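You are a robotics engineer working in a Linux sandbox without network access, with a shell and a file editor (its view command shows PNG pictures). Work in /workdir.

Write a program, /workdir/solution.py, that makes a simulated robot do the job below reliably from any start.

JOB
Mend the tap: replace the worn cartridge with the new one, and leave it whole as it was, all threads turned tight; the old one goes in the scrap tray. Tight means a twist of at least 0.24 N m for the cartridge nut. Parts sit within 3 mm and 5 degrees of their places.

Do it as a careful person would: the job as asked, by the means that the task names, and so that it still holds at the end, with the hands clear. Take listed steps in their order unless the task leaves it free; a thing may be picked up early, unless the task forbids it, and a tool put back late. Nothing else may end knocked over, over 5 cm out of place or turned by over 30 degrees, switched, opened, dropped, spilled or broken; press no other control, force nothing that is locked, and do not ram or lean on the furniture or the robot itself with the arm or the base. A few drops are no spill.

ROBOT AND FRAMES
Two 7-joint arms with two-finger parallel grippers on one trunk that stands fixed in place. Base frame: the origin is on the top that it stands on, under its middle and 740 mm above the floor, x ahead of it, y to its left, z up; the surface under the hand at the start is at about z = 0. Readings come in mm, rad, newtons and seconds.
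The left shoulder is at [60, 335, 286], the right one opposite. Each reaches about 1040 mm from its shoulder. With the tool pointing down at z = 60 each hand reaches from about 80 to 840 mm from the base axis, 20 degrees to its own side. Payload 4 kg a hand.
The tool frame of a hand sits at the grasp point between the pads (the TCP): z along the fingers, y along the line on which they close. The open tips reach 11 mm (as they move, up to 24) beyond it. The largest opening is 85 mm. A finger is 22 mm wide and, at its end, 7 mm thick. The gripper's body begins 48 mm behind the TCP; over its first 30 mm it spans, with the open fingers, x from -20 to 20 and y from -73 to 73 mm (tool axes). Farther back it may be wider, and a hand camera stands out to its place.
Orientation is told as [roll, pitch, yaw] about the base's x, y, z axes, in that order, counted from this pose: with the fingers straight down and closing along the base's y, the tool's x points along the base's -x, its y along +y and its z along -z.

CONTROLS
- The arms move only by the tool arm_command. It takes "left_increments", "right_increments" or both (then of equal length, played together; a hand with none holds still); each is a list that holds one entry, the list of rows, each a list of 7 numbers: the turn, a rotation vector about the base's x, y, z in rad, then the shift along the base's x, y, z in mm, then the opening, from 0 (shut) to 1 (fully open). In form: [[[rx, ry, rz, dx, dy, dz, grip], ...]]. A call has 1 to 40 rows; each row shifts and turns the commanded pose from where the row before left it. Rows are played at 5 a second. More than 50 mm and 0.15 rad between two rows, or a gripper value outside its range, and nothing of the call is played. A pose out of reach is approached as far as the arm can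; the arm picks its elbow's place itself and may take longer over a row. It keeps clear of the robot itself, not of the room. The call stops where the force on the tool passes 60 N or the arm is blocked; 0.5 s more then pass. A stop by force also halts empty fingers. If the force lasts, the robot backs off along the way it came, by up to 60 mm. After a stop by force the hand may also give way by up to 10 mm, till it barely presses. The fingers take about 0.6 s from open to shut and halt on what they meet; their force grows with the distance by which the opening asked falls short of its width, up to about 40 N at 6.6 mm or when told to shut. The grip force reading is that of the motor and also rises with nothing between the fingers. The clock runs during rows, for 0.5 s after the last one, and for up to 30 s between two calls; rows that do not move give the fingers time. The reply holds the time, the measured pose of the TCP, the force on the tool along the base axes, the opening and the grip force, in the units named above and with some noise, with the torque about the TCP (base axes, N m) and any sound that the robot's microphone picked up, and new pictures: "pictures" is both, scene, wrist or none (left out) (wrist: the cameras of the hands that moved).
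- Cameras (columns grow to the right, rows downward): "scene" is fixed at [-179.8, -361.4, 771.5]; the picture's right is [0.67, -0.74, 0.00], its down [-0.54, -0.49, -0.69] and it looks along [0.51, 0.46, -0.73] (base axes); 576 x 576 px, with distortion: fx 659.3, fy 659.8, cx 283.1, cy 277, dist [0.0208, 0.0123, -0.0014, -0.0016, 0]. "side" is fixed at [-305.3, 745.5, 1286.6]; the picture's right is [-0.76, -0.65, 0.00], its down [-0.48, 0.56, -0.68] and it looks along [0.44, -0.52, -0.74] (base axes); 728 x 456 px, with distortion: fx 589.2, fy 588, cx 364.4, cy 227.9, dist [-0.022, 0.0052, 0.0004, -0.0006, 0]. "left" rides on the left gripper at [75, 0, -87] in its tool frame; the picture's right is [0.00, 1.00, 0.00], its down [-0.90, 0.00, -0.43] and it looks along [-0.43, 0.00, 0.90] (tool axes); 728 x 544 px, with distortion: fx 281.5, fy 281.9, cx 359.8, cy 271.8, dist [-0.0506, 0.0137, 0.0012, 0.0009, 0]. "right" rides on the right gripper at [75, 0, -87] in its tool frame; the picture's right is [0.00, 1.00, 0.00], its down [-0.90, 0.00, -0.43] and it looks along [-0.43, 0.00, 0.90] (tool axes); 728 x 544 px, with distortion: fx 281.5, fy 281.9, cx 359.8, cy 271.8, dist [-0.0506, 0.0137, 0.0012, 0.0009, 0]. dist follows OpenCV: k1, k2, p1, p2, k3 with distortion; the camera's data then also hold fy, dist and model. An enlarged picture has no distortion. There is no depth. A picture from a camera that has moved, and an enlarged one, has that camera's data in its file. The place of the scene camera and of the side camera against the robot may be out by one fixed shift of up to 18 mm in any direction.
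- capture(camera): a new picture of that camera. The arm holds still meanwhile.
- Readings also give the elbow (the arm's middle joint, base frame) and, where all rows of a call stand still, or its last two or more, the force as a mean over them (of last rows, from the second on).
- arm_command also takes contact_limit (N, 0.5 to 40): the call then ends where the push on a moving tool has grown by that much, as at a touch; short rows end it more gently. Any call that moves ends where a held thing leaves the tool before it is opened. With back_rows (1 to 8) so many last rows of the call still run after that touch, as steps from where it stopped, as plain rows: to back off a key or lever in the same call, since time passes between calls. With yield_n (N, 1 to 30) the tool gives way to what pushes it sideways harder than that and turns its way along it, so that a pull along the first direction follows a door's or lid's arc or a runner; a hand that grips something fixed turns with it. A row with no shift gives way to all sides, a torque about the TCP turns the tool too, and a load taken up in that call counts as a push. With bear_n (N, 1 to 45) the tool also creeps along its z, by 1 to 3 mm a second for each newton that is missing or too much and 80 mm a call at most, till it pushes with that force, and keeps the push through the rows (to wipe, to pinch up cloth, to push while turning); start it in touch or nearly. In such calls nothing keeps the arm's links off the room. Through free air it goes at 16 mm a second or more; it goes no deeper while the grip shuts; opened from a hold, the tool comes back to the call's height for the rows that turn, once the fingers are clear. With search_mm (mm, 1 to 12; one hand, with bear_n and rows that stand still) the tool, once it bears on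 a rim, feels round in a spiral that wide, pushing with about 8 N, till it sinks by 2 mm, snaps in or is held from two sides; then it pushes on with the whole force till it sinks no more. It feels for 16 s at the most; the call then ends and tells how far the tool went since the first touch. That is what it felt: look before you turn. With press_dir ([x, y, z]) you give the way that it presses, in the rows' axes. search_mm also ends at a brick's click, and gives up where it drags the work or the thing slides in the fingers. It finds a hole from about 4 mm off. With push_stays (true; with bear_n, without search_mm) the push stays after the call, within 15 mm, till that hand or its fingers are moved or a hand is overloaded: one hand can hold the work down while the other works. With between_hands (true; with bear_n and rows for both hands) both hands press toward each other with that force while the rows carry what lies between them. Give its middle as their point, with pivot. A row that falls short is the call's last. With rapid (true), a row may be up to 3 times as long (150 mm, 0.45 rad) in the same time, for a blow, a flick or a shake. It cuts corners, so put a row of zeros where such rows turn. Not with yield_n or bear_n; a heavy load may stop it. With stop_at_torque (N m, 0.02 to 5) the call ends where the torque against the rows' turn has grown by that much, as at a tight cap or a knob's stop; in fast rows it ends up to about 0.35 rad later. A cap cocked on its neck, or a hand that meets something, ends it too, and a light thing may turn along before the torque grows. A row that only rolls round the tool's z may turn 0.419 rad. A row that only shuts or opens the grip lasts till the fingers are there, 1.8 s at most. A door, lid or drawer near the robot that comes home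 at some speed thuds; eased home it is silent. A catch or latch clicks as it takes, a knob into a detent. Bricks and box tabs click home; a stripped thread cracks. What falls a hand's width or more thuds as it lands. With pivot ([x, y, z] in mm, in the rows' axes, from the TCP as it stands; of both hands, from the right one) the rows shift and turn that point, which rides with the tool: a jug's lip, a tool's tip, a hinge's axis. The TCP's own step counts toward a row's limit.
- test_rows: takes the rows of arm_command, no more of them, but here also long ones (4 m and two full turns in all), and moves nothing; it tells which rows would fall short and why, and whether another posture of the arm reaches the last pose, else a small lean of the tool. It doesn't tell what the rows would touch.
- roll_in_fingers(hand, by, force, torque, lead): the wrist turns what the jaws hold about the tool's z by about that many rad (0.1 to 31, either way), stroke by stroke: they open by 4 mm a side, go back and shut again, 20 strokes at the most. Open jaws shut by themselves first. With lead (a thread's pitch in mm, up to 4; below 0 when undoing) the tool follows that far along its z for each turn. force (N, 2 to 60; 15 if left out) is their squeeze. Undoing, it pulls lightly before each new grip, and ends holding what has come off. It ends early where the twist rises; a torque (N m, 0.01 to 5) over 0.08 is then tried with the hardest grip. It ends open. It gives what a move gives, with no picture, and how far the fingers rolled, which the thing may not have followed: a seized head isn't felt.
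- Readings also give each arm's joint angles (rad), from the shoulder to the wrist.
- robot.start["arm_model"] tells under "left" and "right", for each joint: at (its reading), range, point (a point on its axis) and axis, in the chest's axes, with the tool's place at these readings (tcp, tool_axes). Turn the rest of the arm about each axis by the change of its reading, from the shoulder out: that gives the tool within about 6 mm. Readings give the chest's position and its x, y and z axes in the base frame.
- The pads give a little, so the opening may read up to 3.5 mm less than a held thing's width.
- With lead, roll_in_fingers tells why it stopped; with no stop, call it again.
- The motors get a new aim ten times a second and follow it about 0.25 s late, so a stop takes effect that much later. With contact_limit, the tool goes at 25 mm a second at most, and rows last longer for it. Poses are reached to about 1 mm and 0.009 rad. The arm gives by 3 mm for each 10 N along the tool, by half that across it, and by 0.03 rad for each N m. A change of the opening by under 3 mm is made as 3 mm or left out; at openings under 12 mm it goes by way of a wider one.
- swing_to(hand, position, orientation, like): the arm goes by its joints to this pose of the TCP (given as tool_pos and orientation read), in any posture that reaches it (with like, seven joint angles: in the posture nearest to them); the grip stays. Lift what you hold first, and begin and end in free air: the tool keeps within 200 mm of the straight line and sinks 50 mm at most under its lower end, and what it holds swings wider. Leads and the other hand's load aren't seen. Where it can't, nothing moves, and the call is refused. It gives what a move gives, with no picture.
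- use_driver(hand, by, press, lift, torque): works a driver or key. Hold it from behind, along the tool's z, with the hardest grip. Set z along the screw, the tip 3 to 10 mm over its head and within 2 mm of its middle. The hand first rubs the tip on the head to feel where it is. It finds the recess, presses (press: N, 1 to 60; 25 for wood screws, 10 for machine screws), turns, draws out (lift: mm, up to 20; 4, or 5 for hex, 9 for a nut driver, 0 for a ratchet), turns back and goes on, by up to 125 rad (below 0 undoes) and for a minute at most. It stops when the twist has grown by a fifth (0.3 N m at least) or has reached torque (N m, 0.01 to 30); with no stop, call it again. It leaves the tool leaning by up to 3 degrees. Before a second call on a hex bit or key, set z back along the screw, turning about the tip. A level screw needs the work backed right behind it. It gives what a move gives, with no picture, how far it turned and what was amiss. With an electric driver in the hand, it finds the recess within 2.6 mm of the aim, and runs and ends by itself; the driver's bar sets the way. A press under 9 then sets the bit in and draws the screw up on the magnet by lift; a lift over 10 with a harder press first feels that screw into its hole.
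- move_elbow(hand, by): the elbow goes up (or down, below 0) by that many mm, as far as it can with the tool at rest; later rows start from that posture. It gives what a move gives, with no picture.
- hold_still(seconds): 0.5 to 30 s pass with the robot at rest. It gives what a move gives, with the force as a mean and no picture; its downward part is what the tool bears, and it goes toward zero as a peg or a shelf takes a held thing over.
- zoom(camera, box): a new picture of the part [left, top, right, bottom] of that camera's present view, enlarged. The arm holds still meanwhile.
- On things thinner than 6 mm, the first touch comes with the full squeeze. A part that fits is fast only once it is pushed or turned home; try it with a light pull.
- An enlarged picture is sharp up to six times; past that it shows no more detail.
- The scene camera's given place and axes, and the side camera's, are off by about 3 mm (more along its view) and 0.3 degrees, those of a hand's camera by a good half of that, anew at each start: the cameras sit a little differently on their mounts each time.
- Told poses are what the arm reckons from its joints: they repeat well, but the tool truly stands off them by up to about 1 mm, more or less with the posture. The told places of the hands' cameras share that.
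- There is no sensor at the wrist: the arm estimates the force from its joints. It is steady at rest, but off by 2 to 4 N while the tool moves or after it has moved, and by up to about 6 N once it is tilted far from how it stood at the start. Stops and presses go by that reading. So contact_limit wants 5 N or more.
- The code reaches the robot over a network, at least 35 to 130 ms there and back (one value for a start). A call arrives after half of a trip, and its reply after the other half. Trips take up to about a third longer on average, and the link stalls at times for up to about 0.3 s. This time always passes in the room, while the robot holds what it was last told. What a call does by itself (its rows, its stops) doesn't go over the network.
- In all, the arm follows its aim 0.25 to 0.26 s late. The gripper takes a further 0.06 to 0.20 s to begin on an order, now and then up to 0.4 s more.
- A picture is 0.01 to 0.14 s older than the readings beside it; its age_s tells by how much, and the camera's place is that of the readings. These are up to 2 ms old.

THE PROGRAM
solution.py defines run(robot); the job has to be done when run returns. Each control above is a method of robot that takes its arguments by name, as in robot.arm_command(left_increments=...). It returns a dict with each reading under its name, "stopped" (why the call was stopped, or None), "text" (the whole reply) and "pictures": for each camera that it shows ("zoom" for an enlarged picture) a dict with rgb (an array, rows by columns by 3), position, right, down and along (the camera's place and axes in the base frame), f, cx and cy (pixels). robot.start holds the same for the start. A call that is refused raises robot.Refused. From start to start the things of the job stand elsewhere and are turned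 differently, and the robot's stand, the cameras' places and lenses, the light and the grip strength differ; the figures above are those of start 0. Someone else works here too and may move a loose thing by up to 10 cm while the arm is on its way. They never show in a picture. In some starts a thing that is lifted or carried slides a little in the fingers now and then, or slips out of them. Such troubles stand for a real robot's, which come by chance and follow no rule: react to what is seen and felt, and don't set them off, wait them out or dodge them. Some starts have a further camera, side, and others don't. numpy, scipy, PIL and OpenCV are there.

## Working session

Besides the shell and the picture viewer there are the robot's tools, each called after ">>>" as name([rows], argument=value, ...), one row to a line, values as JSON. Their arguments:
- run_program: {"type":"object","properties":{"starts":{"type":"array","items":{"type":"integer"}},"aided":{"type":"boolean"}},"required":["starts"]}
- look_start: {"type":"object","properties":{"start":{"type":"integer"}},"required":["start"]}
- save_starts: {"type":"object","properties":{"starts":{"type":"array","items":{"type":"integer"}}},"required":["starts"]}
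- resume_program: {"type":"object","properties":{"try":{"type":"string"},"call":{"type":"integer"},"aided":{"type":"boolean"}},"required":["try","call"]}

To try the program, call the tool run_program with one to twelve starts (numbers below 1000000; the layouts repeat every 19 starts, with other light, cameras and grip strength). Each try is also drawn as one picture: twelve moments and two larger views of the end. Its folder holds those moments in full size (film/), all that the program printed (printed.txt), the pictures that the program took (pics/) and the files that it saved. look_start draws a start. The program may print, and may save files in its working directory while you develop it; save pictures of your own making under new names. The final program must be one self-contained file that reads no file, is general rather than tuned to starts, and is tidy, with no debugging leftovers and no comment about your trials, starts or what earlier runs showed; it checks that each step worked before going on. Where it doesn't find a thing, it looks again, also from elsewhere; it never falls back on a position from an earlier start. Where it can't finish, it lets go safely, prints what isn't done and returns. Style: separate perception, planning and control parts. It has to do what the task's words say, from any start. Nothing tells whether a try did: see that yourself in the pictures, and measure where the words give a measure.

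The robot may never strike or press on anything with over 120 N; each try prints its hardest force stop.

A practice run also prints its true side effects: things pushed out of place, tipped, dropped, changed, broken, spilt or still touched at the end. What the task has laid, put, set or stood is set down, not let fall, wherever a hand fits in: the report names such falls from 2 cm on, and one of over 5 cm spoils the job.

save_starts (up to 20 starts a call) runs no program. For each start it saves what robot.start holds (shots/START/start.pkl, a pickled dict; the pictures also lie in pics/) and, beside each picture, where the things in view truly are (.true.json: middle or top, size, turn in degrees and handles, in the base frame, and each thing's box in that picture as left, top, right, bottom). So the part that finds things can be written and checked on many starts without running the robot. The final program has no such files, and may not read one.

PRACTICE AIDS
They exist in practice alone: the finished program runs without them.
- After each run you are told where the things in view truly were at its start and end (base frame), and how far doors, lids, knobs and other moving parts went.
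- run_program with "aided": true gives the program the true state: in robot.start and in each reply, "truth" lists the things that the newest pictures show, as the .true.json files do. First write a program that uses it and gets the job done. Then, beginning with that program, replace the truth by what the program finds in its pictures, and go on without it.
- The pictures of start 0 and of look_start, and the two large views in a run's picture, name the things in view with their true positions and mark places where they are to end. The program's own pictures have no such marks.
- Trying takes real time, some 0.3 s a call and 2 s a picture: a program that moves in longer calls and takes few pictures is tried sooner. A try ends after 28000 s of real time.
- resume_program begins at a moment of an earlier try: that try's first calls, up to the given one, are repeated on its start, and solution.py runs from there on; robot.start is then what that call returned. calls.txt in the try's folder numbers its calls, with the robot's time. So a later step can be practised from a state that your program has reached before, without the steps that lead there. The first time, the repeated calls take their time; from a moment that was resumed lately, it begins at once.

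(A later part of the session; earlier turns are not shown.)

```bash
cd /workdir; cat src/00_head.py src/10_geometry.py src/15_things.py src/20_view.py
```

```text
"""Mend a mixer tap: swap its worn cartridge for the new one.

The lever, the dome cover and the cartridge nut come off and are stood on the table, the
worn cartridge goes to the scrap tray, and the tap is built up again round the new one.
"""
import contextlib
import functools
import itertools
import re
from collections import namedtuple

import cv2
import numpy as np
from scipy.optimize import least_squares
from scipy.spatial.transform import Rotation

# ======================================================================================
# Geometry: poses are 4 x 4 matrices in mm; solids know their distance field and edges
# ======================================================================================

EX, EY, EZ = np.eye(3)
DOWN = np.diag([-1.0, 1.0, -1.0])


def pose(at=(0, 0, 0), axes=None):
    T = np.eye(4)
    T[:3, 3] = at
    if axes is not None:
        T[:3, :3] = axes
    return T


def turn(axis, angle):
    return Rotation.from_rotvec(np.asarray(axis, float) * angle).as_matrix()


def upright(at, yaw=0.0):
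    return pose(at, turn(EZ, yaw))


def hand_down(at, yaw=0.0):
    return pose(at, turn(EZ, yaw) @ DOWN)


def inverse(T):
    return pose(-T[:3, :3].T @ T[:3, 3], T[:3, :3].T)


def carry(T, points):
    return np.asarray(points, float) @ T[:3, :3].T + T[:3, 3]


def shifted(T, by):
    return pose(T[:3, 3] + by, T[:3, :3])


def raised(T, by):
    return shifted(T, by * EZ)


def rotation_between(A, B):
    """The rotation vector, in base axes, that takes pose A's axes to pose B's."""
    return Rotation.from_matrix(B[:3, :3] @ A[:3, :3].T).as_rotvec()


def yaw_of(T):
    """The heading of a part or a hand, read from its y axis."""
    return np.arctan2(-T[0, 1], T[1, 1])


def tilt_of(T):
    return np.arccos(np.clip(T[2, 2], -1, 1))


def apart(A, B):
    """The distance and the angle between two poses."""
    return norm(B[:3, 3] - A[:3, 3]), norm(rotation_between(A, B))


def alike(A, B, distance, angle):
    return norm(B[:3, 3] - A[:3, 3]) < distance and norm(rotation_between(A, B)) < angle


def nudged(T, pivot, shift, rotation):
    """The pose turned by a rotation vector about a point, and shifted."""
    R = turn(rotation, 1)
    return pose(pivot + shift + R @ (T[:3, 3] - pivot), R @ T[:3, :3])


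def wrap(angle, period=2 * np.pi):
    return (angle + period / 2) % period - period / 2


def norm(v):
    return np.sqrt(np.einsum("...i,...i", v, v))


def unit(v):
    return v / np.maximum(norm(v), 1e-9)[..., None]


def lattice(*ticks):
    return np.stack(np.meshgrid(*ticks, indexing="ij"), -1).reshape(-1, len(ticks))


def ticks_within(reach, step):
    return np.arange(-int(reach / step), int(reach / step) + 1) * float(step)


def spaced(a, b, step):
    """Points between a and b, at the middles of equal pieces."""
    a, b = np.asarray(a, float), np.asarray(b, float)
    n = max(2, int(norm(b - a) / step))
    return a + (b - a) * ((np.arange(n) + 0.5) / n)[:, None]


@functools.lru_cache(maxsize=4096)
def segment_edge(a, b, step):
    points = spaced(a, b, step)
    return np.hstack([points, np.tile(unit(np.subtract(b, a, dtype=float)), (len(points), 1))])


@functools.lru_cache(maxsize=4096)
def circle_edge(radius, z, step):
    a = np.linspace(0, 2 * np.pi, max(8, int(2 * np.pi * radius / step)), endpoint=False)
    c, s = np.cos(a), np.sin(a)
    return np.stack([radius * c, radius * s, z + 0 * a, -s, c, 0 * a], 1)


def outside(gaps):
    """The distance to a solid that is the overlap of mutually square slabs."""
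    return norm(np.maximum(gaps, 0)) + np.minimum(gaps.max(-1), 0)


def stretch_within(normals, offsets, starts, ways):
    """From where to where, between 0 and 1, the lines start + t * way run inside all planes."""
    closing = ways @ normals.T + 1e-9
    t = (offsets - 0.2 - starts @ normals.T) / closing
    return np.maximum(np.where(closing < 0, t, 0).max(1), 0), np.minimum(np.where(closing > 0, t, 1).min(1), 1)


class Solid:
    """A piece of a shape, placed by `frame` in its owner."""

    def __init__(self, frame=None):
        self.frame = pose() if frame is None else frame
        self.to_own = inverse(self.frame)

    def distance(self, points):
        return self.own_distance(carry(self.to_own, points))

    def blocks(self, starts, ends):
        """Which of the lines from start to end pass through the solid."""
        return self.own_blocks(carry(self.to_own, starts), (ends - starts) @ self.frame[:3, :3])

    def edges(self, eye, step):
        """Rows of point and direction on the creases, and on the outline seen from eye."""
        rows = np.vstack(self.own_edges(carry(self.to_own, eye), step))
        return np.hstack([carry(self.frame, rows[:, :3]), rows[:, 3:] @ self.frame[:3, :3].T])

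    def skin(self, step):
        return carry(self.frame, self.own_skin(step))


class Box(Solid):
    NORMALS = np.vstack([np.eye(3), -np.eye(3)])

    def __init__(self, low, high, frame=None):
        super().__init__(frame)
        self.low, self.high = np.minimum(low, high) * 1.0, np.maximum(low, high) * 1.0
        corners = list(itertools.product(*zip(self.low, self.high)))
        self.creases = [(a, b) for a, b in itertools.combinations(corners, 2)
                        if np.count_nonzero(np.subtract(a, b)) == 1]

    def own_distance(self, p):
        return outside(np.maximum(self.low - p, p - self.high))

    def own_blocks(self, starts, ways):
        enter, leave = stretch_within(self.NORMALS, np.r_[self.high, -self.low], starts, ways)
        return enter < leave

    def own_edges(self, eye, step):
        return [segment_edge(a, b, step) for a, b in self.creases]

    def own_skin(self, step):
        grid = lattice(*(np.linspace(a, b, int(np.ceil((b - a) / step)) + 1)
                         for a, b in zip(self.low, self.high)))
        return grid[self.own_distance(grid) > -1e-6]


class Lathe(Solid):
    """A solid of revolution about z; `profile` lists (radius, z) anticlockwise round its section."""

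    def __init__(self, profile, frame=None):
        super().__init__(frame)
        a = np.array(profile, float)
        b = np.roll(a, -1, 0)
        sharp = np.sum(unit(b - a) * unit(a - np.roll(a, 1, 0)), 1) < 0.93
        self.rims = a[sharp & (a[:, 0] > 0)]
        faces = (a[:, 0] > 0) | (b[:, 0] > 0)
        self.feet, self.runs = a[faces], (b - a)[faces] + (0, 1e-4)

    def own_distance(self, p):
        r = np.hypot(p[..., 0], p[..., 1])[..., None] - self.feet[:, 0]
        z = p[..., 2:] - self.feet[:, 1]
        dr, dz = self.runs.T
        share = np.clip((r * dr + z * dz) / (dr * dr + dz * dz), 0, 1)
        crossings = np.sum((z / dz >= 0) & (z / dz < 1) & (r < z / dz * dr), -1)
        return np.hypot(r - share * dr, z - share * dz).min(-1) * (1 - 2 * (crossings % 2))

    def own_blocks(self, starts, ways):
        dr, dz = self.runs.T
        share, climb = (starts[:, 2:] - self.feet[:, 1]) / dz, ways[:, 2:] / dz
        radius, growth = self.feet[:, 0] + share * dr, climb * dr
        p, w = starts[:, :2], ways[:, :2]
        a = np.sum(w * w, 1)[:, None] - growth ** 2 + 1e-9
        b = np.sum(p * w, 1)[:, None] - radius * growth
        square = b * b - a * (np.sum(p * p, 1)[:, None] - radius ** 2)
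        t = (-b + np.array([1, -1])[:, None, None] * np.sqrt(np.abs(square))) / a
        on_face = (square > 0) & (np.abs(share + t * climb - 0.5) <= 0.5)
        return np.any(on_face & (t > 1.2 / norm(ways)[:, None]) & (t < 1), (0, 2))

    def own_edges(self, eye, step):
        rows = [circle_edge(r, z, step) for r, z in self.rims]
        reach, bearing = np.hypot(eye[0], eye[1]), np.arctan2(eye[1], eye[0])
        for (r, z), (dr, dz) in zip(self.feet, self.runs):
            cosine = (r + (eye[2] - z) * dr / dz) / (reach + 1e-9)
            if dz > 4 and abs(cosine) < 0.7:
                for a in bearing + np.arccos(cosine) * np.array([-1, 1]):
                    way = np.array([np.cos(a), np.sin(a)])
                    rows.append(segment_edge((*(r * way), z), (*((r + dr) * way), z + dz), step))
        return rows

    def own_skin(self, step):
        rims = [foot + run * share for foot, run in zip(self.feet, self.runs)
                for share in np.linspace(0, 1, int(norm(run) / step) + 1, endpoint=False)]
        return np.vstack([circle_edge(r, z, step)[:, :3] for r, z in rims if r > 0])


class Hexagon(Solid):
    """A bored hexagonal prism along z with two of its flats square to y."""

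    def __init__(self, across, z0, z1, bore):
        super().__init__()
        self.z0, self.z1, self.bore = z0, z1, bore
        a = np.arange(7) * np.pi / 3
        self.corners = np.stack([np.cos(a), np.sin(a)], 1) * across / np.sqrt(3)
        self.normals = np.vstack([np.stack([-np.sin(a[:6]), np.cos(a[:6]), np.zeros(6)], 1), EZ, -EZ])
        self.offsets = np.r_[[across / 2] * 6, z1, -z0]

    def own_distance(self, p):
        gaps = p @ self.normals.T - self.offsets
        d = outside(np.stack([gaps[..., :6].max(-1), gaps[..., 6:].max(-1)], -1))
        return np.maximum(d, self.bore - norm(p[..., :2]))

    def own_blocks(self, starts, ways):
        enter, leave = stretch_within(self.normals, self.offsets, starts, ways)
        widest = np.maximum(*(norm((starts + t[:, None] * ways)[:, :2]) for t in (enter, leave)))
        return (enter < leave) & (widest > self.bore + 0.2)

    def own_edges(self, eye, step):
        rows = [circle_edge(self.bore, self.z1, step)]
        for a, b in zip(self.corners, self.corners[1:]):
            rows += [segment_edge((*a, z), (*b, z), step) for z in (self.z0, self.z1)]
            rows.append(segment_edge((*a, self.z0), (*a, self.z1), step))
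        return rows

    def own_skin(self, step):
        corners = [(*c, z) for c in self.corners[:6] for z in (self.z0, self.z1)]
        return np.vstack([corners, np.vstack(self.own_edges(None, step))[:, :3]])


def rod(a, b, radius):
    along, length = unit(np.subtract(b, a, dtype=float)), norm(np.subtract(b, a))
    across = unit(np.cross(along, EZ if abs(along[2]) < 0.9 else EX))
    frame = pose(a, np.stack([across, np.cross(along, across), along], 1))
    return Lathe([(0, 0), (radius, 0), (radius, length), (0, length)], frame)


class Shape:
    """A union of solids. `marks` are painted circles, as (centre, radius), square to z."""

    def __init__(self, solids, marks=()):
        self.solids, self.marks = solids, marks
        self.skin = np.vstack([s.skin(7.0) for s in solids])
        low, high = self.skin.min(0), self.skin.max(0)
        self.middle, self.size = (low + high) / 2, high - low
        self.radius = norm(self.skin - self.middle).max()
        self.pivot = self.middle[2] * EZ

    def distance(self, points):
        return np.min([s.distance(points) for s in self.solids], 0)

    def blocks(self, starts, ends):
        return np.any([s.blocks(starts, ends) for s in self.solids], 0)

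    def edges(self, eye, step):
        marks = [circle_edge(radius, 0, step) + np.r_[centre, 0, 0, 0] for centre, radius in self.marks]
        return np.vstack([s.edges(eye, step) for s in self.solids] + marks)


# ======================================================================================
# The things of the job. The tap's frame lies on the table under its axis; the lever
# points along -x and the red dots lie toward +y. A seated part has the same axes.
# ======================================================================================

# A way to hold a part: the pads' middle lies `height` up its axis, the fingertips reach
# `bite` beyond that, and the jaws close across `width` at one of the `spins`.
Grip = namedtuple("Grip", "height bite width spins cost")
FACETS = np.radians(np.arange(7.5, 360, 15))
FLATS = np.radians(np.arange(0, 360, 60))
STEM = 9


class Part(Shape):
    """A loose part. `seat` is the height of its foot in the tap, `period` the turn after
    which its outline repeats, and `dots` the (height, radius) of its red and blue dot."""

    def __init__(self, name, solids, seat, grips, period, dots=None):
        self.dots = None if dots is None else np.array([(0, 8, dots[0]), (0, -8, dots[0])])
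        super().__init__(solids, [] if dots is None else [(centre, dots[1]) for centre in self.dots])
        self.name, self.seat, self.grips, self.period = name, seat, grips, period


def cartridge(name):
    solids = [Lathe([(0, 4), (17.5, 4), (17.5, 34.7), (16.5, 35.7), (12, 35.7), (12, 51.4), (11.1, 52.3), (0, 52.3)]),
              Box((-STEM / 2, -STEM / 2, 52.3), (STEM / 2, STEM / 2, 68.3))]
    square = np.arange(4) * np.pi / 2
    grips = [Grip(61, 6.5, STEM, square, 0.2), Grip(65, 5, STEM, square, 0.6),
             Grip(46, 5, 24, FACETS, 0.0), Grip(49, 4, 24, FACETS, 0.5),
             Grip(22, 8, 35, FACETS, 0.1), Grip(31, 5, 35, FACETS, 0.5), Grip(11, 5, 35, FACETS, 0.5)]
    part = Part(name, solids, 87, grips, np.pi / 2, (52.4, 2.6))
    part.skin = np.vstack([part.skin, circle_edge(14, 0, 7)[:, :3]])  # the pegs under its base
    return part


LEVER = Part("lever", [Lathe([(0, 0), (22.5, 0), (22.5, 20.9), (19.4, 24), (0, 24)]),
                       Box((-68.2, -9, -7), (0, 9, 0), pose((-16.1, 0, 23.9), turn(EY, np.radians(6))))],
             144, [Grip(12, 7, 45, FACETS[[0, 11, 12, 23]], 0), Grip(12, 7, 45, FACETS, 0.3)], 2 * np.pi, (24.5, 3))
DOME = Part("dome cover",
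            [Lathe([(21.5, 0), (24, 0), (23.9, 12.1), (22.55, 16.85), (9.45, 18.55), (9.45, 15.55), (20.5, 14)])],
            125.2, [Grip(9, 5, 47.7, FACETS, 0)], 0)
NUT = Part("cartridge nut", [Hexagon(34.1, 5.6, 16.3, 12.45), Lathe([(12.45, 0), (17.4, 0), (17.4, 6.5), (12.45, 6.5)])],
           122, [Grip(11, 4.8, 34.1, FLATS, 0), Grip(11, 4.8, 39.4, FLATS + np.pi / 6, 0.7)], np.pi / 3)
NEW = cartridge("new cartridge")
WORN = cartridge("worn cartridge")

SLAB = Shape([Box((-70, -110, 18), (90, 110, 38))])
BODY = Shape([Lathe([(0, 38), (24, 38), (24, 124.2), (23.2, 125), (19.5, 125), (18, 123.5), (18, 87), (0, 87)])])
SPOUT = Shape([rod((20, 0, 67), (160, 0, 128.5), 8.5), rod((163, 0, 136), (170, 0, 96), 11)])
BLOCK = Shape([Box((-30, -75, 0), (30, 75, 20))])
TRAY_FLOOR = 4
TRAY_WALLS = Shape([Box((-65, s * 47, 0), (65, s * 50, 30)) for s in (-1, 1)]
                   + [Box((s * 62, -50, 0), (s * 65, 50, 30)) for s in (-1, 1)])
TRAY = Shape([Box((-65, -50, 0), (65, 50, TRAY_FLOOR)), *TRAY_WALLS.solids])
TOPS = (SLAB, 38), (BLOCK, 20), (TRAY, TRAY_FLOOR)
LEAFLET_FACE = Box((-210, 0, 0), (210, 12, 297), pose(axes=turn(EX, -0.48)))
LEAFLET = Shape([LEAFLET_FACE, Box((-210, 105, 0), (210, 150, 190))])
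THREAD_PITCH = 1.0
THREAD_TURNS = 3
BOARD_HEIGHT = 20

# The robot's own fixed parts, in the base frame, and its hands.
TRUNK = Shape([rod((0, 0, 0), (0, 0, 75), 48), Box((-112, -36, 72), (72, 36, 100)),
               rod((0, 0, 95), (-130, 0, 560), 22)])
ARM_FEET = [Shape([rod((60, y, 0), (60, y, 345), 55)]) for y in (330, -330)]
WIDEST = 85


def tip_reach(opening):
    """How far the fingertips reach beyond the TCP: they swing on links as the jaws move."""
    return np.sqrt(57.5 ** 2 - (opening / 2 - 5.7) ** 2) - 33.2


@functools.lru_cache(maxsize=None)
def gripper(opening):
    """The hand's shape in the tool frame, in two pieces: the fingertips and the rest."""
    tip, half = tip_reach(opening), opening / 2
    crank = 0.8 * (1 - opening / WIDEST) - 0.13
    knuckle = np.array([30.6 + 31.8 * np.cos(crank), -83.5 + 31.8 * np.sin(crank)])
    inner, outer = np.array([half + 7.5, tip - 44.5]), np.array([half + 25.5, tip - 51])

    def link(a, b, width, side):
        angle = np.arctan2(-side * (b[0] - a[0]), b[1] - a[1])
        frame = pose((0, side * a[0], a[1]), turn(EX, angle))
        return Box((-width, -6, -5), (width, 6, norm(b - a) + 5), frame)

    tips, rest = [], [Box((-20, -40, -80), (20, 40, -48)), rod((0, 0, -135), (0, 0, -76), 42),
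                      rod((0, 0, -350), (0, 0, -135), 48),
                      Box((55, -16, -135), (89, 16, -81)), Box((40, -46, -190), (85, 46, -140)),
                      Box((-54, -25, -150), (-35, 25, -88))]
    for side in (-1, 1):
        tips += [Box((-11, side * half, tip - 37.5), (11, side * (half + 7), tip)),
                 Box((-11, side * (half + 7), tip - 40), (11, side * (half + 15), tip - 6))]
        rest += [link(inner, outer, 14, side), link(outer, knuckle, 14, side),
                 link(np.array([13.2, -77.5]), inner, 19.5, side),
                 link(np.array([30.6, -83.5]), knuckle, 14, side)]
    return Shape(tips), Shape(rest)


OTHER_HAND = Shape([solid for piece in gripper(WIDEST) for solid in piece.solids])


# ======================================================================================
# Perception: pictures
# ======================================================================================

MOUNT = pose((75, 0, -87), np.array([[0, -0.9025, -0.4307], [1, 0, 0], [0, -0.4307, 0.9025]]))


class Camera:
    """A pinhole camera with lens distortion, at the place that a picture tells.
    `slant` is how it truly sits on its mount."""

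    def __init__(self, picture, slant):
        axes = np.stack([picture[k] for k in ("right", "down", "along")], 1)
        self.told = pose(picture["position"], Rotation.from_matrix(axes).as_matrix())
        self.height, self.width = picture["rgb"].shape[:2]
        self.f = picture["f"]
        self.matrix = np.array([[self.f, 0, picture["cx"]], [0, picture.get("fy", self.f), picture["cy"]],
                                [0, 0, 1]], float)
        self.dist = np.asarray(picture.get("dist", np.zeros(5)), float)
        self.place(self.told @ slant)

    def place(self, T):
        self.eye, self.axes = T[:3, 3], T[:3, :3]

    def project(self, points):
        p = (np.asarray(points, float) - self.eye) @ self.axes
        depth = np.maximum(p[..., 2], 1e-3)
        x, y = np.clip(p[..., 0] / depth, -3, 3), np.clip(p[..., 1] / depth, -3, 3)
        k1, k2, p1, p2 = self.dist[:4]
        r2 = x * x + y * y
        gain = 1 + k1 * r2 + k2 * r2 * r2
        bent = np.stack([x * gain + 2 * p1 * x * y + p2 * (r2 + 2 * x * x),
                         y * gain + p1 * (r2 + 2 * y * y) + 2 * p2 * x * y], -1)
        return bent * np.diag(self.matrix)[:2] + self.matrix[:2, 2]

    def rays(self, pixels):
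        flat = cv2.undistortPoints(np.asarray(pixels, float).reshape(-1, 1, 2), self.matrix, self.dist)[:, 0]
        return unit(np.c_[flat, np.ones(len(flat))]) @ self.axes.T

    def on_level(self, pixels, z):
        rays = self.rays(pixels)
        return self.eye + rays * ((z - self.eye[2]) / np.minimum(rays[:, 2], -1e-3))[:, None]

    def scale(self, point):
        """Pixels per mm at that point."""
        return self.f / np.maximum((point - self.eye) @ self.axes[:, 2], 1.0)

    def shows(self, pixels, margin=2):
        u, v = pixels[..., 0], pixels[..., 1]
        return (u >= margin) & (v >= margin) & (u < self.width - margin) & (v < self.height - margin)

    def box_round(self, point, radius):
        """The part of the picture to enlarge for a ball of that radius."""
        size = np.array([self.width, self.height])
        half = size * np.clip(radius * self.scale(point) / self.height, 1 / 12, 1 / 2)
        middle = np.clip(self.project(point), half, size - half)
        return [int(round(c)) for c in (*(middle - half), *(middle + half))]


class View(Camera):
    """A picture. `balance` makes the table's colour grey; `opening` is given for a hand's camera."""

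    def __init__(self, picture, slant, balance=1.0, opening=None):
        super().__init__(picture, slant)
        self.rgb = (np.asarray(picture["rgb"]) * balance).astype(np.float32)
        self.hand, self.opening = self.told @ inverse(MOUNT), opening
        self.fingers = [] if opening is None else [(s, self.hand) for s in gripper(round(opening))]
        self.blurs = {}

    def blurred(self, sigma):
        sigma = 0.7 * 1.5 ** max(0, round(np.log(sigma / 0.7) / np.log(1.5)))
        if sigma not in self.blurs:
            self.blurs[sigma] = cv2.GaussianBlur(self.rgb, (0, 0), sigma)
        return self.blurs[sigma]

    def tint(self, colour):
        """How strongly each pixel shows the colour, from about 0 for grey to 1."""
        r, g, b = cv2.split(self.blurred(0.7))
        excess = {"red": r - 2 * g + np.minimum(g, b), "blue": b - np.maximum(r, g),
                  "wood": np.minimum(r - b, 3 * (g - b))}[colour]
        return excess / (np.maximum(r, b) + 25)

    def hidden(self, points, things):
        """Which points lie behind one of the (shape, pose) things or behind the own hand."""
        return screened(points, self.eye, [*things, *self.fingers])

    def silhouette(self, things, margin):
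        """A mask of the things' solids, widened by so many pixels."""
        mask = np.zeros((self.height, self.width), np.uint8)
        for shape, T in things:
            for solid in shape.solids:
                points = carry(T, solid.skin(15.0))
                points = points[(points - self.eye) @ self.axes[:, 2] > 15]
                if len(points) > 2:
                    outline = np.clip(self.project(points), -2000, 3000).astype(np.int32)
                    cv2.fillConvexPoly(mask, cv2.convexHull(outline), 1)
        return cv2.dilate(mask, disc(margin)) > 0


def disc(radius):
    return cv2.getStructuringElement(cv2.MORPH_ELLIPSE, (2 * int(radius) + 1,) * 2)


def screened(points, eye, things):
    """Which points the (shape, pose) things hide from the eye."""
    toward = unit(eye - points)
    hidden = np.zeros(len(points), bool)
    for shape, T in things:
        gap = carry(T, shape.middle) - points
        aside = gap - toward * np.maximum(np.sum(gap * toward, 1), 0)[:, None]
        live = np.flatnonzero((norm(aside) < shape.radius) & ~hidden)
        if len(live):
            to_own = inverse(T)
            hidden[live] = shape.blocks(carry(to_own, points[live]), carry(to_own, eye - 30 * toward[live]))
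    return hidden


def sample(image, pixels):
    """The image's values at these places (an array of two or three axes, the last u and v)."""
    grid = np.asarray(pixels, np.float32).reshape(len(pixels), -1, 2)
    values = cv2.remap(image, grid[..., 0], grid[..., 1], cv2.INTER_LINEAR, borderMode=cv2.BORDER_REPLICATE)
    return values.reshape(np.shape(pixels)[:-1] + image.shape[2:])


def patches(mask, least):
    """The pixel lists of the mask's connected patches, the largest first."""
    count, labels, stats, _ = cv2.connectedComponentsWithStats(mask.astype(np.uint8), connectivity=4)
    areas = stats[:, cv2.CC_STAT_AREA]
    return [np.argwhere(labels == i)[:, ::-1] for i in sorted(range(1, count), key=lambda i: -areas[i])[:60]
            if areas[i] >= least]


def steepness(view, blur):
    """By what share the colour changes from pixel to pixel."""
    logs = np.log(view.blurred(blur) + 12)
    return np.hypot(cv2.Sobel(logs, -1, 1, 0), cv2.Sobel(logs, -1, 0, 1)).max(-1) / 8


def bare_table(view):
    """A mask of the empty table top: the large, calm stretches of one grey."""
    logs = np.log(view.blurred(1.5) + 12)
    light = logs.mean(-1)
    hue = logs - light[..., None]
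    calm = patches(cv2.erode((steepness(view, 1.5) < 0.022).astype(np.uint8), disc(2)), 2500)
    looks = [(p, np.median(light[p[:, 1], p[:, 0]]), np.median(hue[p[:, 1], p[:, 0]], 0)) for p in calm]
    looks = [(p, lit, tone) for p, lit, tone in looks if lit > np.log(55) and np.abs(tone).max() < 0.2]
    mask = np.zeros(light.shape, np.uint8)
    if looks:
        _, table_light, table_tone = looks[0]
        for p, lit, tone in looks:
            if abs(lit - table_light) < 0.25 and np.abs(tone - table_tone).max() < 0.04:
                mask[p[:, 1], p[:, 0]] = 1
        mask &= np.abs(hue - table_tone).max(-1) < 0.09
    return cv2.dilate(cv2.erode(mask, disc(2)), disc(4)) > 0


def ground_heights(view):
    """For each pixel the height of what it shows, where that is the bare table or a board of
    pale wood lying on it; endless elsewhere."""
    bare, red = bare_table(view), view.blurred(1.5)[..., 0]
    boards = np.zeros(bare.shape, np.uint8)
    if bare.any():
        beside = cv2.dilate(bare.astype(np.uint8), disc(12))
        for u, v in (patch.T for patch in patches((view.tint("wood") > 0.22) & (red > np.median(red[bare])), 1500)):
            boards[v, u] = beside[v, u].mean() > 0.05
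    boards = cv2.morphologyEx(boards | bare, cv2.MORPH_CLOSE, disc(10)) & cv2.dilate(boards, disc(20))
    return np.where(bare, 0, np.where(boards, BOARD_HEIGHT, np.inf))


def paper(view):
    """For each pixel, from 1 to -1, whether it shows pale paper or something else; 0 on the own hand."""
    red, bare = view.blurred(1.5)[..., 0], bare_table(view)
    pale = (red > 0.8 * np.median(red[bare] if bare.any() else red)) & (view.tint("wood") < 0.24) & ~bare
    verdict = np.where(cv2.morphologyEx(pale.astype(np.uint8), cv2.MORPH_CLOSE, disc(3)), 1, -1)
    verdict = np.pad((verdict * ~view.silhouette(view.fingers, 3))[1:-1, 1:-1], 1)
    return verdict.astype(np.float32)


def white_balance(picture):
    view = View(picture, pose())
    table = view.rgb[bare_table(view)]
    grey = np.median(table, 0) if len(table) else np.ones(3)
    return grey.mean() / grey
```

```bash
cd /workdir; cat src/25_fit.py src/30_find.py
```

```text
# ======================================================================================
# Perception: fitting a shape's edges to pictures
# ======================================================================================

# `support` is the share of the shape's visible edges that the pictures bear out.
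Fit = namedtuple("Fit", "pose support")

# How far a fit may stray from where it began: mm along, then rad about, x, y and z.
FREE = (20, 20, 20, 0.3, 0.3, 0.3)
STANDING = (20, 20, 0.01, 1e-4, 1e-4, 0.3)
PINCHED = (20, 0.15, 20, 0.004, 0.3, 0.3)


def seen_edges(view, shape, T, others, spacing):
    """The shape's edge samples, in its own frame and some pixels apart, that the view shows."""
    step = max(round(4 * spacing / view.scale(carry(T, shape.middle))) / 4, 0.75)
    edges = shape.edges(carry(inverse(T), view.eye), step)
    points = carry(T, edges[:, :3])
    keep = view.shows(view.project(points), 4) & (shape.distance(edges[:, :3]) > -0.3)
    edges, points = edges[keep], points[keep]
    return edges[~view.hidden(points, [(shape, T), *others])]


def edge_pixels(view, edges, T):
    """Where the edge samples lie in the picture, and which way they run there."""
    points = carry(T, edges[:, :3])
    pixels = view.project(points)
    return pixels, unit(view.project(points + 0.1 * edges[:, 3:] @ T[:3, :3].T) - pixels)


def contrast(a, b):
    return norm(a - b) / (0.5 * norm(a + b) + 60)


def match_edges(view, edges, T, reach):
    """For each edge sample the nearest clear edge within reach mm: place, normal and weight."""
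    pixels, along = edge_pixels(view, edges, T)
    across = along[:, ::-1] * (1, -1)
    span = max(reach * view.scale(carry(T, edges[:, :3].mean(0))), 2.5)
    offsets = np.linspace(-span, span, 25)
    blur = max(1.0, span / 7)
    places = pixels[:, None] + across[:, None] * offsets[:, None]

    def change(way):
        return contrast(*(sample(view.blurred(blur), places + s * blur * way[:, None]) for s in (1, -1)))

    sharp = np.maximum(change(across) - 0.7 * change(along), 0)
    inner = sharp[:, 1:-1]
    peaks = (inner >= sharp[:, :-2]) & (inner >= sharp[:, 2:])
    merit = peaks * np.sqrt(np.minimum(inner, 0.3)) * np.exp(-(offsets[1:-1] / span) ** 2)
    rows, best = np.arange(len(sharp)), merit.argmax(1) + 1
    a, b, c = (sharp[rows, best + k] for k in (-1, 0, 1))
    fine = np.clip(0.5 * (a - c) / np.minimum(a - 2 * b + c, -1e-6), -0.5, 0.5)
    found = pixels + across * (offsets[best] + fine * (offsets[1] - offsets[0]))[:, None]
    return found, across, np.clip((b - 0.012) / 0.05, 0, 1) * (merit.max(1) > 0)


def edge_gaps(shape, T, views, others, reach):
    """Rows of edge point, gap in mm, the gap's slope along x, y and z, weight and mm per pixel."""
    rows = [np.zeros((0, 9))]
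    for view in views:
        edges = seen_edges(view, shape, T, others, 6)
        if len(edges):
            found, across, weight = match_edges(view, edges, T, reach)
            points = carry(T, edges[:, :3])
            grain = 1 / view.scale(points.mean(0))
            gaps = [np.sum((view.project(points + d) - found) * across, 1) * grain for d in (0, EX, EY, EZ)]
            rows.append(np.column_stack([points, gaps[0], *(g - gaps[0] for g in gaps[1:]), weight,
                                         np.full(len(points), grain)]))
    return np.split(np.vstack(rows), [3, 4, 7, 8], axis=1)


def refine(shape, start, views, others, leeway, axes, reach):
    """Robust Gauss-Newton on the gaps between the shape's edges and those in the pictures."""
    T = start
    to_leeway = np.kron(np.eye(2), axes.T) / np.array(leeway)[:, None]
    stiffness = to_leeway.T @ to_leeway
    for reach in np.geomspace(reach, 0.9, 5):
        points, gap, slope, weight, grain = edge_gaps(shape, T, views, others, reach)
        pivot = carry(T, shape.pivot)
        jacobian = np.hstack([slope, np.cross(points - pivot, slope)])
        strayed = np.r_[pivot - carry(start, shape.pivot), rotation_between(start, T)][:, None]
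        step = np.zeros((6, 1))
        for _ in range(4):
            trust = weight / (1 + ((gap + jacobian @ step) / np.maximum(0.3 * reach, grain)) ** 2)
            step = -np.linalg.solve(jacobian.T @ (trust * jacobian) + stiffness,
                                    jacobian.T @ (trust * gap) + stiffness @ strayed)
        T = nudged(T, pivot, step[:3, 0], step[3:, 0])
    _, gap, _, weight, grain = edge_gaps(shape, T, views, others, 1.2)
    borne = weight * np.exp(-(gap / np.maximum(0.45, 1.2 * grain)) ** 2)
    return Fit(T, borne.sum() / (len(borne) + 15))


def edge_maps(view, shrink):
    """The shrunk picture's edge strength for eight directions of an edge, less the clutter."""
    small = cv2.resize(view.rgb, None, fx=shrink, fy=shrink, interpolation=cv2.INTER_AREA)
    small = cv2.GaussianBlur(small, (0, 0), 0.8)
    gx, gy = cv2.Sobel(small, -1, 1, 0) / 4, cv2.Sobel(small, -1, 0, 1) / 4
    across = [norm(gy * np.cos(a) - gx * np.sin(a)) / (norm(small) + 60) for a in np.arange(8) * np.pi / 8]
    maps = [np.clip((across[k] - 0.7 * across[k - 4] - 0.01) / 0.1, 0, 1) for k in range(8)]
    maps = np.array([cv2.GaussianBlur(cv2.dilate(m, disc(1)), (0, 0), 0.7) for m in maps])
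    return maps - cv2.GaussianBlur(maps.mean(0), (0, 0), 5)


def best_starts(shape, starts, shifts, views, grain):
    """Tries each start at each of the shifts, `grain` mm apart; gives the poses, best first."""
    middle = carry(starts[0], shape.middle)
    shrinks = [min(1.0, 2.2 / (grain * view.scale(middle))) for view in views]
    maps = [edge_maps(view, shrink) for view, shrink in zip(views, shrinks)]
    ranked = []
    for T in starts:
        total, count = np.zeros(len(shifts)), 10
        middle = carry(T, shape.middle)
        for view, shrink, strength in zip(views, shrinks, maps):
            pixels, along = edge_pixels(view, seen_edges(view, shape, T, [], 3.5 / shrink), T)
            bins = np.round(np.arctan2(along[:, 1], along[:, 0]) * 8 / np.pi).astype(int) % 8
            moves = view.project(middle + shifts) - view.project(middle)
            growth = view.scale(middle + shifts) / view.scale(middle)
            centre = view.project(middle)
            places = (centre + (pixels - centre) * growth[:, None, None] + moves[:, None] + 0.5) * shrink
            u, v = (np.clip(places[..., k].astype(int), 0, strength.shape[2 - k] - 1) for k in (0, 1))
            total += strength[bins, v, u].sum(1)
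            count += len(pixels)
        ranked.append((total.max() / count, shifted(T, shifts[total.argmax()])))
    return [T for _, T in sorted(ranked, key=lambda r: -r[0])]


def spun_to_dots(part, T, views, others):
    """The pose turned about its own axis so that its dots lie on the red and the blue one."""
    spins = [T @ upright((0, 0, 0), a) for a in np.radians(np.arange(0, 360, 4))]
    dots = np.array([carry(S, part.dots) for S in spins])
    score = np.zeros(len(spins))
    for view in views:
        for k, colour in enumerate(("red", "blue")):
            size = 1.2 * view.scale(dots[0, k])
            tint = cv2.GaussianBlur(np.clip(view.tint(colour), 0, 1), (0, 0), max(size, 0.5))
            score += sample(tint, view.project(dots[:, k])) * ~view.hidden(dots[:, k], [(part, T), *others])
    return spins[score.argmax()] if score.max() > 0.15 else T


def locate(shape, starts, shifts, views, others, leeway, grain=1.5, axes=np.eye(3), tries=3):
    """The best fit of the shape from among the starts and their shifts."""
    starts = best_starts(shape, starts, shifts, views, grain)[:tries]
    best = max((refine(shape, T, views, others, leeway, axes, 1.5 * grain) for T in starts),
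               key=lambda fit: fit.support)
    if shape in (NEW, WORN):
        return refine(shape, spun_to_dots(shape, best.pose, views, others), views, others, leeway, axes, 1.5)
    return best


def better(unmoved, moved):
    return moved if moved.support > unmoved.support + 0.02 else unmoved


def spins_of(part, step):
    """Enough turns about its axis to cover all looks of the part."""
    return np.arange(0, part.period - 1e-6, step) if part.period else np.zeros(1)


def locate_standing(part, T, views, others, reach=9):
    """Fits a part that stands upright near pose T, at any turn."""
    starts = [T @ upright((0, 0, 0), a) for a in spins_of(part, 0.2 if part is not LEVER else 0.09)]
    shifts = lattice(ticks_within(reach, 1.5), ticks_within(reach, 1.5), [0])
    return better(refine(part, T, views, others, STANDING, np.eye(3), 1.5),
                  locate(part, starts, shifts, views, others, STANDING))


def locate_near(part, T, views, others):
    """Fits a part that lies about at pose T, however it may lean."""
    return better(refine(part, T, views, others, FREE, np.eye(3), 1.5),
                  locate(part, [T], lattice(*[ticks_within(4.5, 1.5)] * 3), views, others, FREE))


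def locate_held(part, T, view):
    """Fits a part between the pads, where it may have slid and swung from pose T."""
    axes = view.hand[:3, :3]
    pinch = carry(view.hand, (0, 0, tip_reach(view.opening) - 7))
    spins = np.radians({LEVER: [0, -6, 6], NUT: [0, -15, 15, 30]}.get(part, [0]))
    starts = [nudged(T @ upright((0, 0, 0), spin), pinch, 0, axes[:, 1] * swing)
              for swing in np.radians([0, -5, 5, -10, 10, -16, 16, -23, 23, -30, 30]) for spin in spins]
    shifts = lattice(ticks_within(9, 1.5), [0], ticks_within(9, 1.5)) @ axes.T
    T, support = better(refine(part, T, [view], [], PINCHED, axes, 1.5),
                        locate(part, starts, shifts, [view], [], PINCHED, axes=axes))
    if view.opening < STEM + 2:  # the pads lie flat on the square stem, and may hide the dots
        T = T @ upright((0, 0, 0), wrap(yaw_of(inverse(T) @ view.hand), np.pi / 2))
    return Fit(T, support)


def locate_anyhow(part, spot, levels, views, others):
    """Fits a part that lies in any way near the spot, its lowest point on one of the levels."""
    shifts = lattice(ticks_within(24, 3), ticks_within(24, 3), np.subtract(levels, np.mean(levels)))
    best = Fit(None, 0)
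    for tilts in ((0, 13), (28, 46, 68, 90), (112, 135, 160, 180)):
        starts = []
        for tilt in np.radians(tilts):
            for way in np.linspace(0, 2 * np.pi, max(1, round(20 * np.sin(tilt))), endpoint=False):
                for spin in spins_of(part, 0.3 if part is LEVER else 0.5):
                    axes = turn(EZ, way) @ turn(EY, tilt) @ turn(EZ, spin)
                    foot = np.mean(levels) - (part.skin @ axes[2]).min()
                    starts.append(pose(np.r_[spot[:2] - (axes @ part.pivot)[:2], foot], axes))
        fit = locate(part, starts, shifts, views, others, FREE, grain=3, tries=5)
        if part is LEVER:  # its long handle needs finer turns than its body
            starts = [fit.pose @ upright((0, 0, 0), spin) for spin in spins_of(part, 0.05)]
            fit = better(fit, locate(part, starts, lattice(*[ticks_within(2, 2)] * 3), views, others, FREE, grain=2))
        best = max(best, fit, key=lambda fit: fit.support)
        if best.support > 0.55:
            break
    return best


# ======================================================================================
# Perception: finding things, and the lie of the table
# ======================================================================================

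def dot_centres(view, colour, z):
    """The pixel places of small round dots of that colour, taken to lie at height z."""
    tint = view.tint(colour)
    centres = []
    for patch in patches(tint > 0.16, 3):
        values = tint[patch[:, 1], patch[:, 0]]
        weights = np.clip(values / np.percentile(values, 90) - 0.3, 0, 0.4)
        centre = np.average(patch, 0, weights)
        radius = np.sqrt(weights.sum() / 0.4 / np.pi) / view.scale(view.on_level(centre, z)[0])
        if 1.5 < radius < 5:
            centres.append(centre)
    return centres


def dot_pairs(view):
    """The red and blue dots that could be those of the seated lever: pixels and lever pose."""
    z = LEVER.seat + LEVER.dots[0, 2]
    pairs = []
    for pixels in itertools.product(dot_centres(view, "red", z), dot_centres(view, "blue", z)):
        red, blue = view.on_level(pixels, z)
        if abs(norm(red - blue) - 16) < 2.5:
            yaw = np.arctan2(blue[0] - red[0], red[1] - blue[1])
            pairs.append((np.array(pixels), upright(np.r_[(red + blue)[:2] / 2, LEVER.seat], yaw)))
    return pairs


def find_tap(views):
    """The tap's frame: a pair of dots with the slab under it. None if there is none."""
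    shifts = lattice(ticks_within(12, 3), ticks_within(12, 3), [0])
    fits = []
    for view in views:
        for _, lever in dot_pairs(view):
            tap = raised(lever, -LEVER.seat)
            starts = [tap @ upright((0, 0, 0), a) for a in ticks_within(0.25, 0.025)]
            fits.append(locate(SLAB, starts, shifts, views, [(BODY, tap), (LEVER, lever)], STANDING, 3))
    best = max(fits, key=lambda fit: fit.support, default=None)
    return best.pose if best and best.support > 0.3 else None


def find_spout(tap, views):
    starts = [tap @ upright((0, 0, 0), a) for a in np.radians(np.arange(0, 360, 2))]
    return best_starts(SPOUT, starts, np.zeros((1, 3)), views, 4)[0]


def find_box(shape, colour, views, others):
    """The pose of a box-like thing of that colour on the table, or None."""
    size, fits = np.sort(shape.size[:2]), []
    for view in views:
        for patch in patches(cv2.morphologyEx((view.tint(colour) > 0.16).astype(np.uint8),
                                              cv2.MORPH_OPEN, disc(2)), 500):
            ground = view.on_level(patch[::5], 0.7 * shape.size[2])[:, :2].astype(np.float32)
            middle, sides, angle = cv2.minAreaRect(ground)
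            if np.all(np.abs(np.sort(sides) - size) < 22):
                crosswise = (sides[0] > sides[1]) != (shape.size[0] > shape.size[1])
                start = upright((*middle, 0), np.radians(angle + 90 * crosswise))
                if all(apart(start, fit.pose)[0] > 25 for fit in fits):
                    starts = [start @ upright((0, 0, 0), a) for a in ticks_within(0.12, 0.04)]
                    shifts = lattice(ticks_within(12, 3), ticks_within(12, 3), [0])
                    fits.append(locate(shape, starts, shifts, views, others, STANDING, 3, tries=1))
    best = max(fits, key=lambda fit: fit.support, default=None)
    return best.pose if best and best.support > 0.2 else None


def find_leaflet(tap, views, others):
    """The pose of the leaflet that stands near the tap, or None."""
    face = carry(LEAFLET_FACE.frame, lattice(np.linspace(-190, 190, 5), [0], [20, 120, 270]))
    rim = np.vstack([carry(LEAFLET_FACE.frame, lattice([-235, 235], [0], [20, 70, 120])),
                     lattice(np.linspace(-190, 190, 5), [-25], [0])])
    points, signs = np.vstack([face, rim]), np.r_[np.ones(len(face)), -np.ones(len(rim))]
    papers = [paper(view) for view in views]
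    places = tap[:3, 3] + lattice(ticks_within(440, 20), ticks_within(440, 20), [0])
    ranked = []
    for axes in (turn(EZ, yaw) for yaw in np.arange(0, 2 * np.pi, 0.1)):
        facing = places[(places - tap[:3, 3]) @ axes[:, 1] > 60]
        score = sum(sample(image, view.project(facing[:, None] + points @ axes.T)) @ signs
                    for view, image in zip(views, papers))
        ranked.append((score.max(), pose(facing[score.argmax()], axes)))
    rough = max(ranked, key=lambda r: r[0])[1]
    starts = [rough @ upright((0, 0, 0), a) for a in ticks_within(0.16, 0.02)]
    shifts = lattice(ticks_within(32, 4), ticks_within(32, 4), [0])
    fit = locate(Shape([LEAFLET_FACE]), starts, shifts, views, others, STANDING, 4)
    return fit.pose if fit.support > 0.45 else None


def gather(sightings, radius):
    """Merges (point, weight) sightings into spots, the best attested first."""
    spots = []
    while sightings:
        points, weights = (np.array(column) for column in zip(*sightings))
        near = norm(points[:, None, :2] - points[None, :, :2]) < radius
        group = near[(near @ weights).argmax()]
        spots.append(np.average(points[group], 0, weights[group]))
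        sightings = [s for s, taken in zip(sightings, group) if not taken]
    return spots


def blue_spots(views):
    """Places on the table that show the blue of the new cartridge's body."""
    sightings = []
    for view in views:
        for patch in patches(view.tint("blue") > 0.25, 12):
            point = view.on_level(patch.mean(0), 22)[0]
            area = len(patch) / view.scale(point) ** 2
            if 100 < area < 2500 and norm(point - view.eye) < 1000:
                sightings.append((point, min(area, 600)))
    return gather(sightings, 30)


def new_edges(before, now):
    """From 0 to 1, how plainly each pixel shows an edge that an earlier picture from the same
    place did not. A shadow's edge is too soft to count for much."""
    grid = lattice(np.arange(now.height), np.arange(now.width))[:, ::-1]
    earlier = sample(steepness(before, 0.7), before.project(now.on_level(grid, 10)).reshape(now.height, -1, 2))
    return np.clip((steepness(now, 0.7) - 1.3 * cv2.dilate(earlier, disc(2)) - 0.04) / 0.08, 0, 1)


def changed_spots(pairs, known, places, least):
    """Those of the places where pairs of (earlier, later) views show something new, the plainest first."""
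    votes, views = np.zeros(len(places)), np.zeros(len(places))
    for before, now in pairs:
        clear = (~now.silhouette([*known, *now.fingers], 5)).astype(np.float32)
        pixels = now.project(places)
        seen = now.shows(pixels) * sample(cv2.GaussianBlur(clear, (0, 0), 4), pixels)
        votes += seen * sample(cv2.GaussianBlur(new_edges(before, now) * clear, (0, 0), 8), pixels) ** 0.7
        views += seen
    votes /= views + 1.5
    spots = []
    while votes.max() > least and len(spots) < 3:
        spots.append(places[votes.argmax()])
        votes[norm(places - spots[-1]) < 45] = 0
    return spots


def has_its_colour(part, T, views):
    """Whether the part at pose T shows what tells it from others: the nut is of brass, and of
    the two cartridges the new one has a blue body."""
    def share(colour, least, rings):
        points = carry(T, np.vstack([circle_edge(r, z, 4)[:, :3] for r, z in rings]))
        tints = [sample(view.tint(colour), view.project(points))[~view.hidden(points, [(part, T)])] for view in views]
        return np.mean(np.concatenate(tints) > least)

    if part is NUT:
        return share("wood", 0.35, [(15, 0), (17.4, 3), (15, 16.3)]) > 0.5
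    if part in (NEW, WORN) and T[2, 3] < 80:
        return (share("blue", 0.2, [(17.4, 12), (17.4, 26), (14.5, 35.7)]) > 0.4) == (part is NEW)
    return True


class TableMap:
    """For each cell of the table, the height above which it is known to be free. Wherever a
    picture shows the ground, the line of sight to it is free; two pictures have to agree."""

    CELL, LOW, COUNT, UNKNOWN = 10.0, np.array([-300.0, -900.0]), (135, 180), 900.0

    def __init__(self):
        self.cells = self.LOW + self.CELL * (lattice(*map(np.arange, self.COUNT)) + 0.5)
        self.lowest = np.full((2, len(self.cells)), self.UNKNOWN)
        self.modelled = np.zeros(len(self.cells), bool)
        self.update()

    def add(self, view):
        ground = ground_heights(view)
        heights = np.full(len(self.cells), self.UNKNOWN)
        for z in np.arange(min(400, view.eye[2] - 60) // 20, -1, -1) * 20:
            pixels = view.project(np.c_[self.cells, np.full(len(self.cells), z)])
            shown = np.flatnonzero(view.shows(pixels))
            u, v = pixels[shown].round().astype(int).T
            heights[shown[ground[v, u] <= z]] = z
        self.lowest = np.sort(np.vstack([self.lowest, heights]), 0)[:2]
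        self.update()

    def leave_out(self, shape, T):
        """Leaves the ground of a thing, and its shadow, to the thing's own model."""
        outline = cv2.convexHull(carry(T, shape.skin)[:, :2].astype(np.float32))
        near = np.flatnonzero(norm(self.cells - carry(T, shape.middle)[:2]) < shape.radius + 32)
        self.modelled[near] |= [cv2.pointPolygonTest(outline, tuple(map(float, self.cells[i])), True) > -32
                                for i in near]
        self.update()

    def update(self):
        heights = np.where(self.modelled, 0, self.lowest[1]).astype(np.float32).reshape(self.COUNT)
        self.ceiling = cv2.dilate(cv2.medianBlur(heights, 3), disc(1))
        self.room = self.CELL * cv2.distanceTransform((self.ceiling == 0).astype(np.uint8), cv2.DIST_L2, 5)

    def index(self, points):
        cell = ((np.asarray(points)[..., :2] - self.LOW) / self.CELL).astype(int)
        return tuple(np.clip(cell[..., k], 0, self.COUNT[k] - 1) for k in (0, 1))

    def height(self, points):
        return self.ceiling[self.index(points)]

    def free_radius(self, points):
        return self.room[self.index(points)]


def calibrate(sightings):
    """From the lever's dots as seen from several places, as (view, pixels): the camera's slant
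    on its mount, the point midway between the dots, and the misfit in mm."""
    z = LEVER.seat + LEVER.dots[0, 2]

    def slant_of(x):
        return pose(x[:3], turn(x[3:6], 1))

    def misfits(x):
        rows = []
        for view, pixels in sightings:
            view.place(view.told @ slant_of(x))
            rows.append(view.on_level(pixels, z)[:, :2].ravel() - x[6:])
        return np.concatenate(rows)

    first, pixels = sightings[0]
    guess = np.r_[np.zeros(6), first.on_level(pixels, z)[:, :2].ravel()]
    x = least_squares(lambda x: np.r_[misfits(x) / 0.15, x[:3] / 2, x[3:6] / 0.004], guess, loss="soft_l1").x
    return slant_of(x), (x[6:8] + x[8:]) / 2, np.sqrt(np.mean(misfits(x) ** 2))
```

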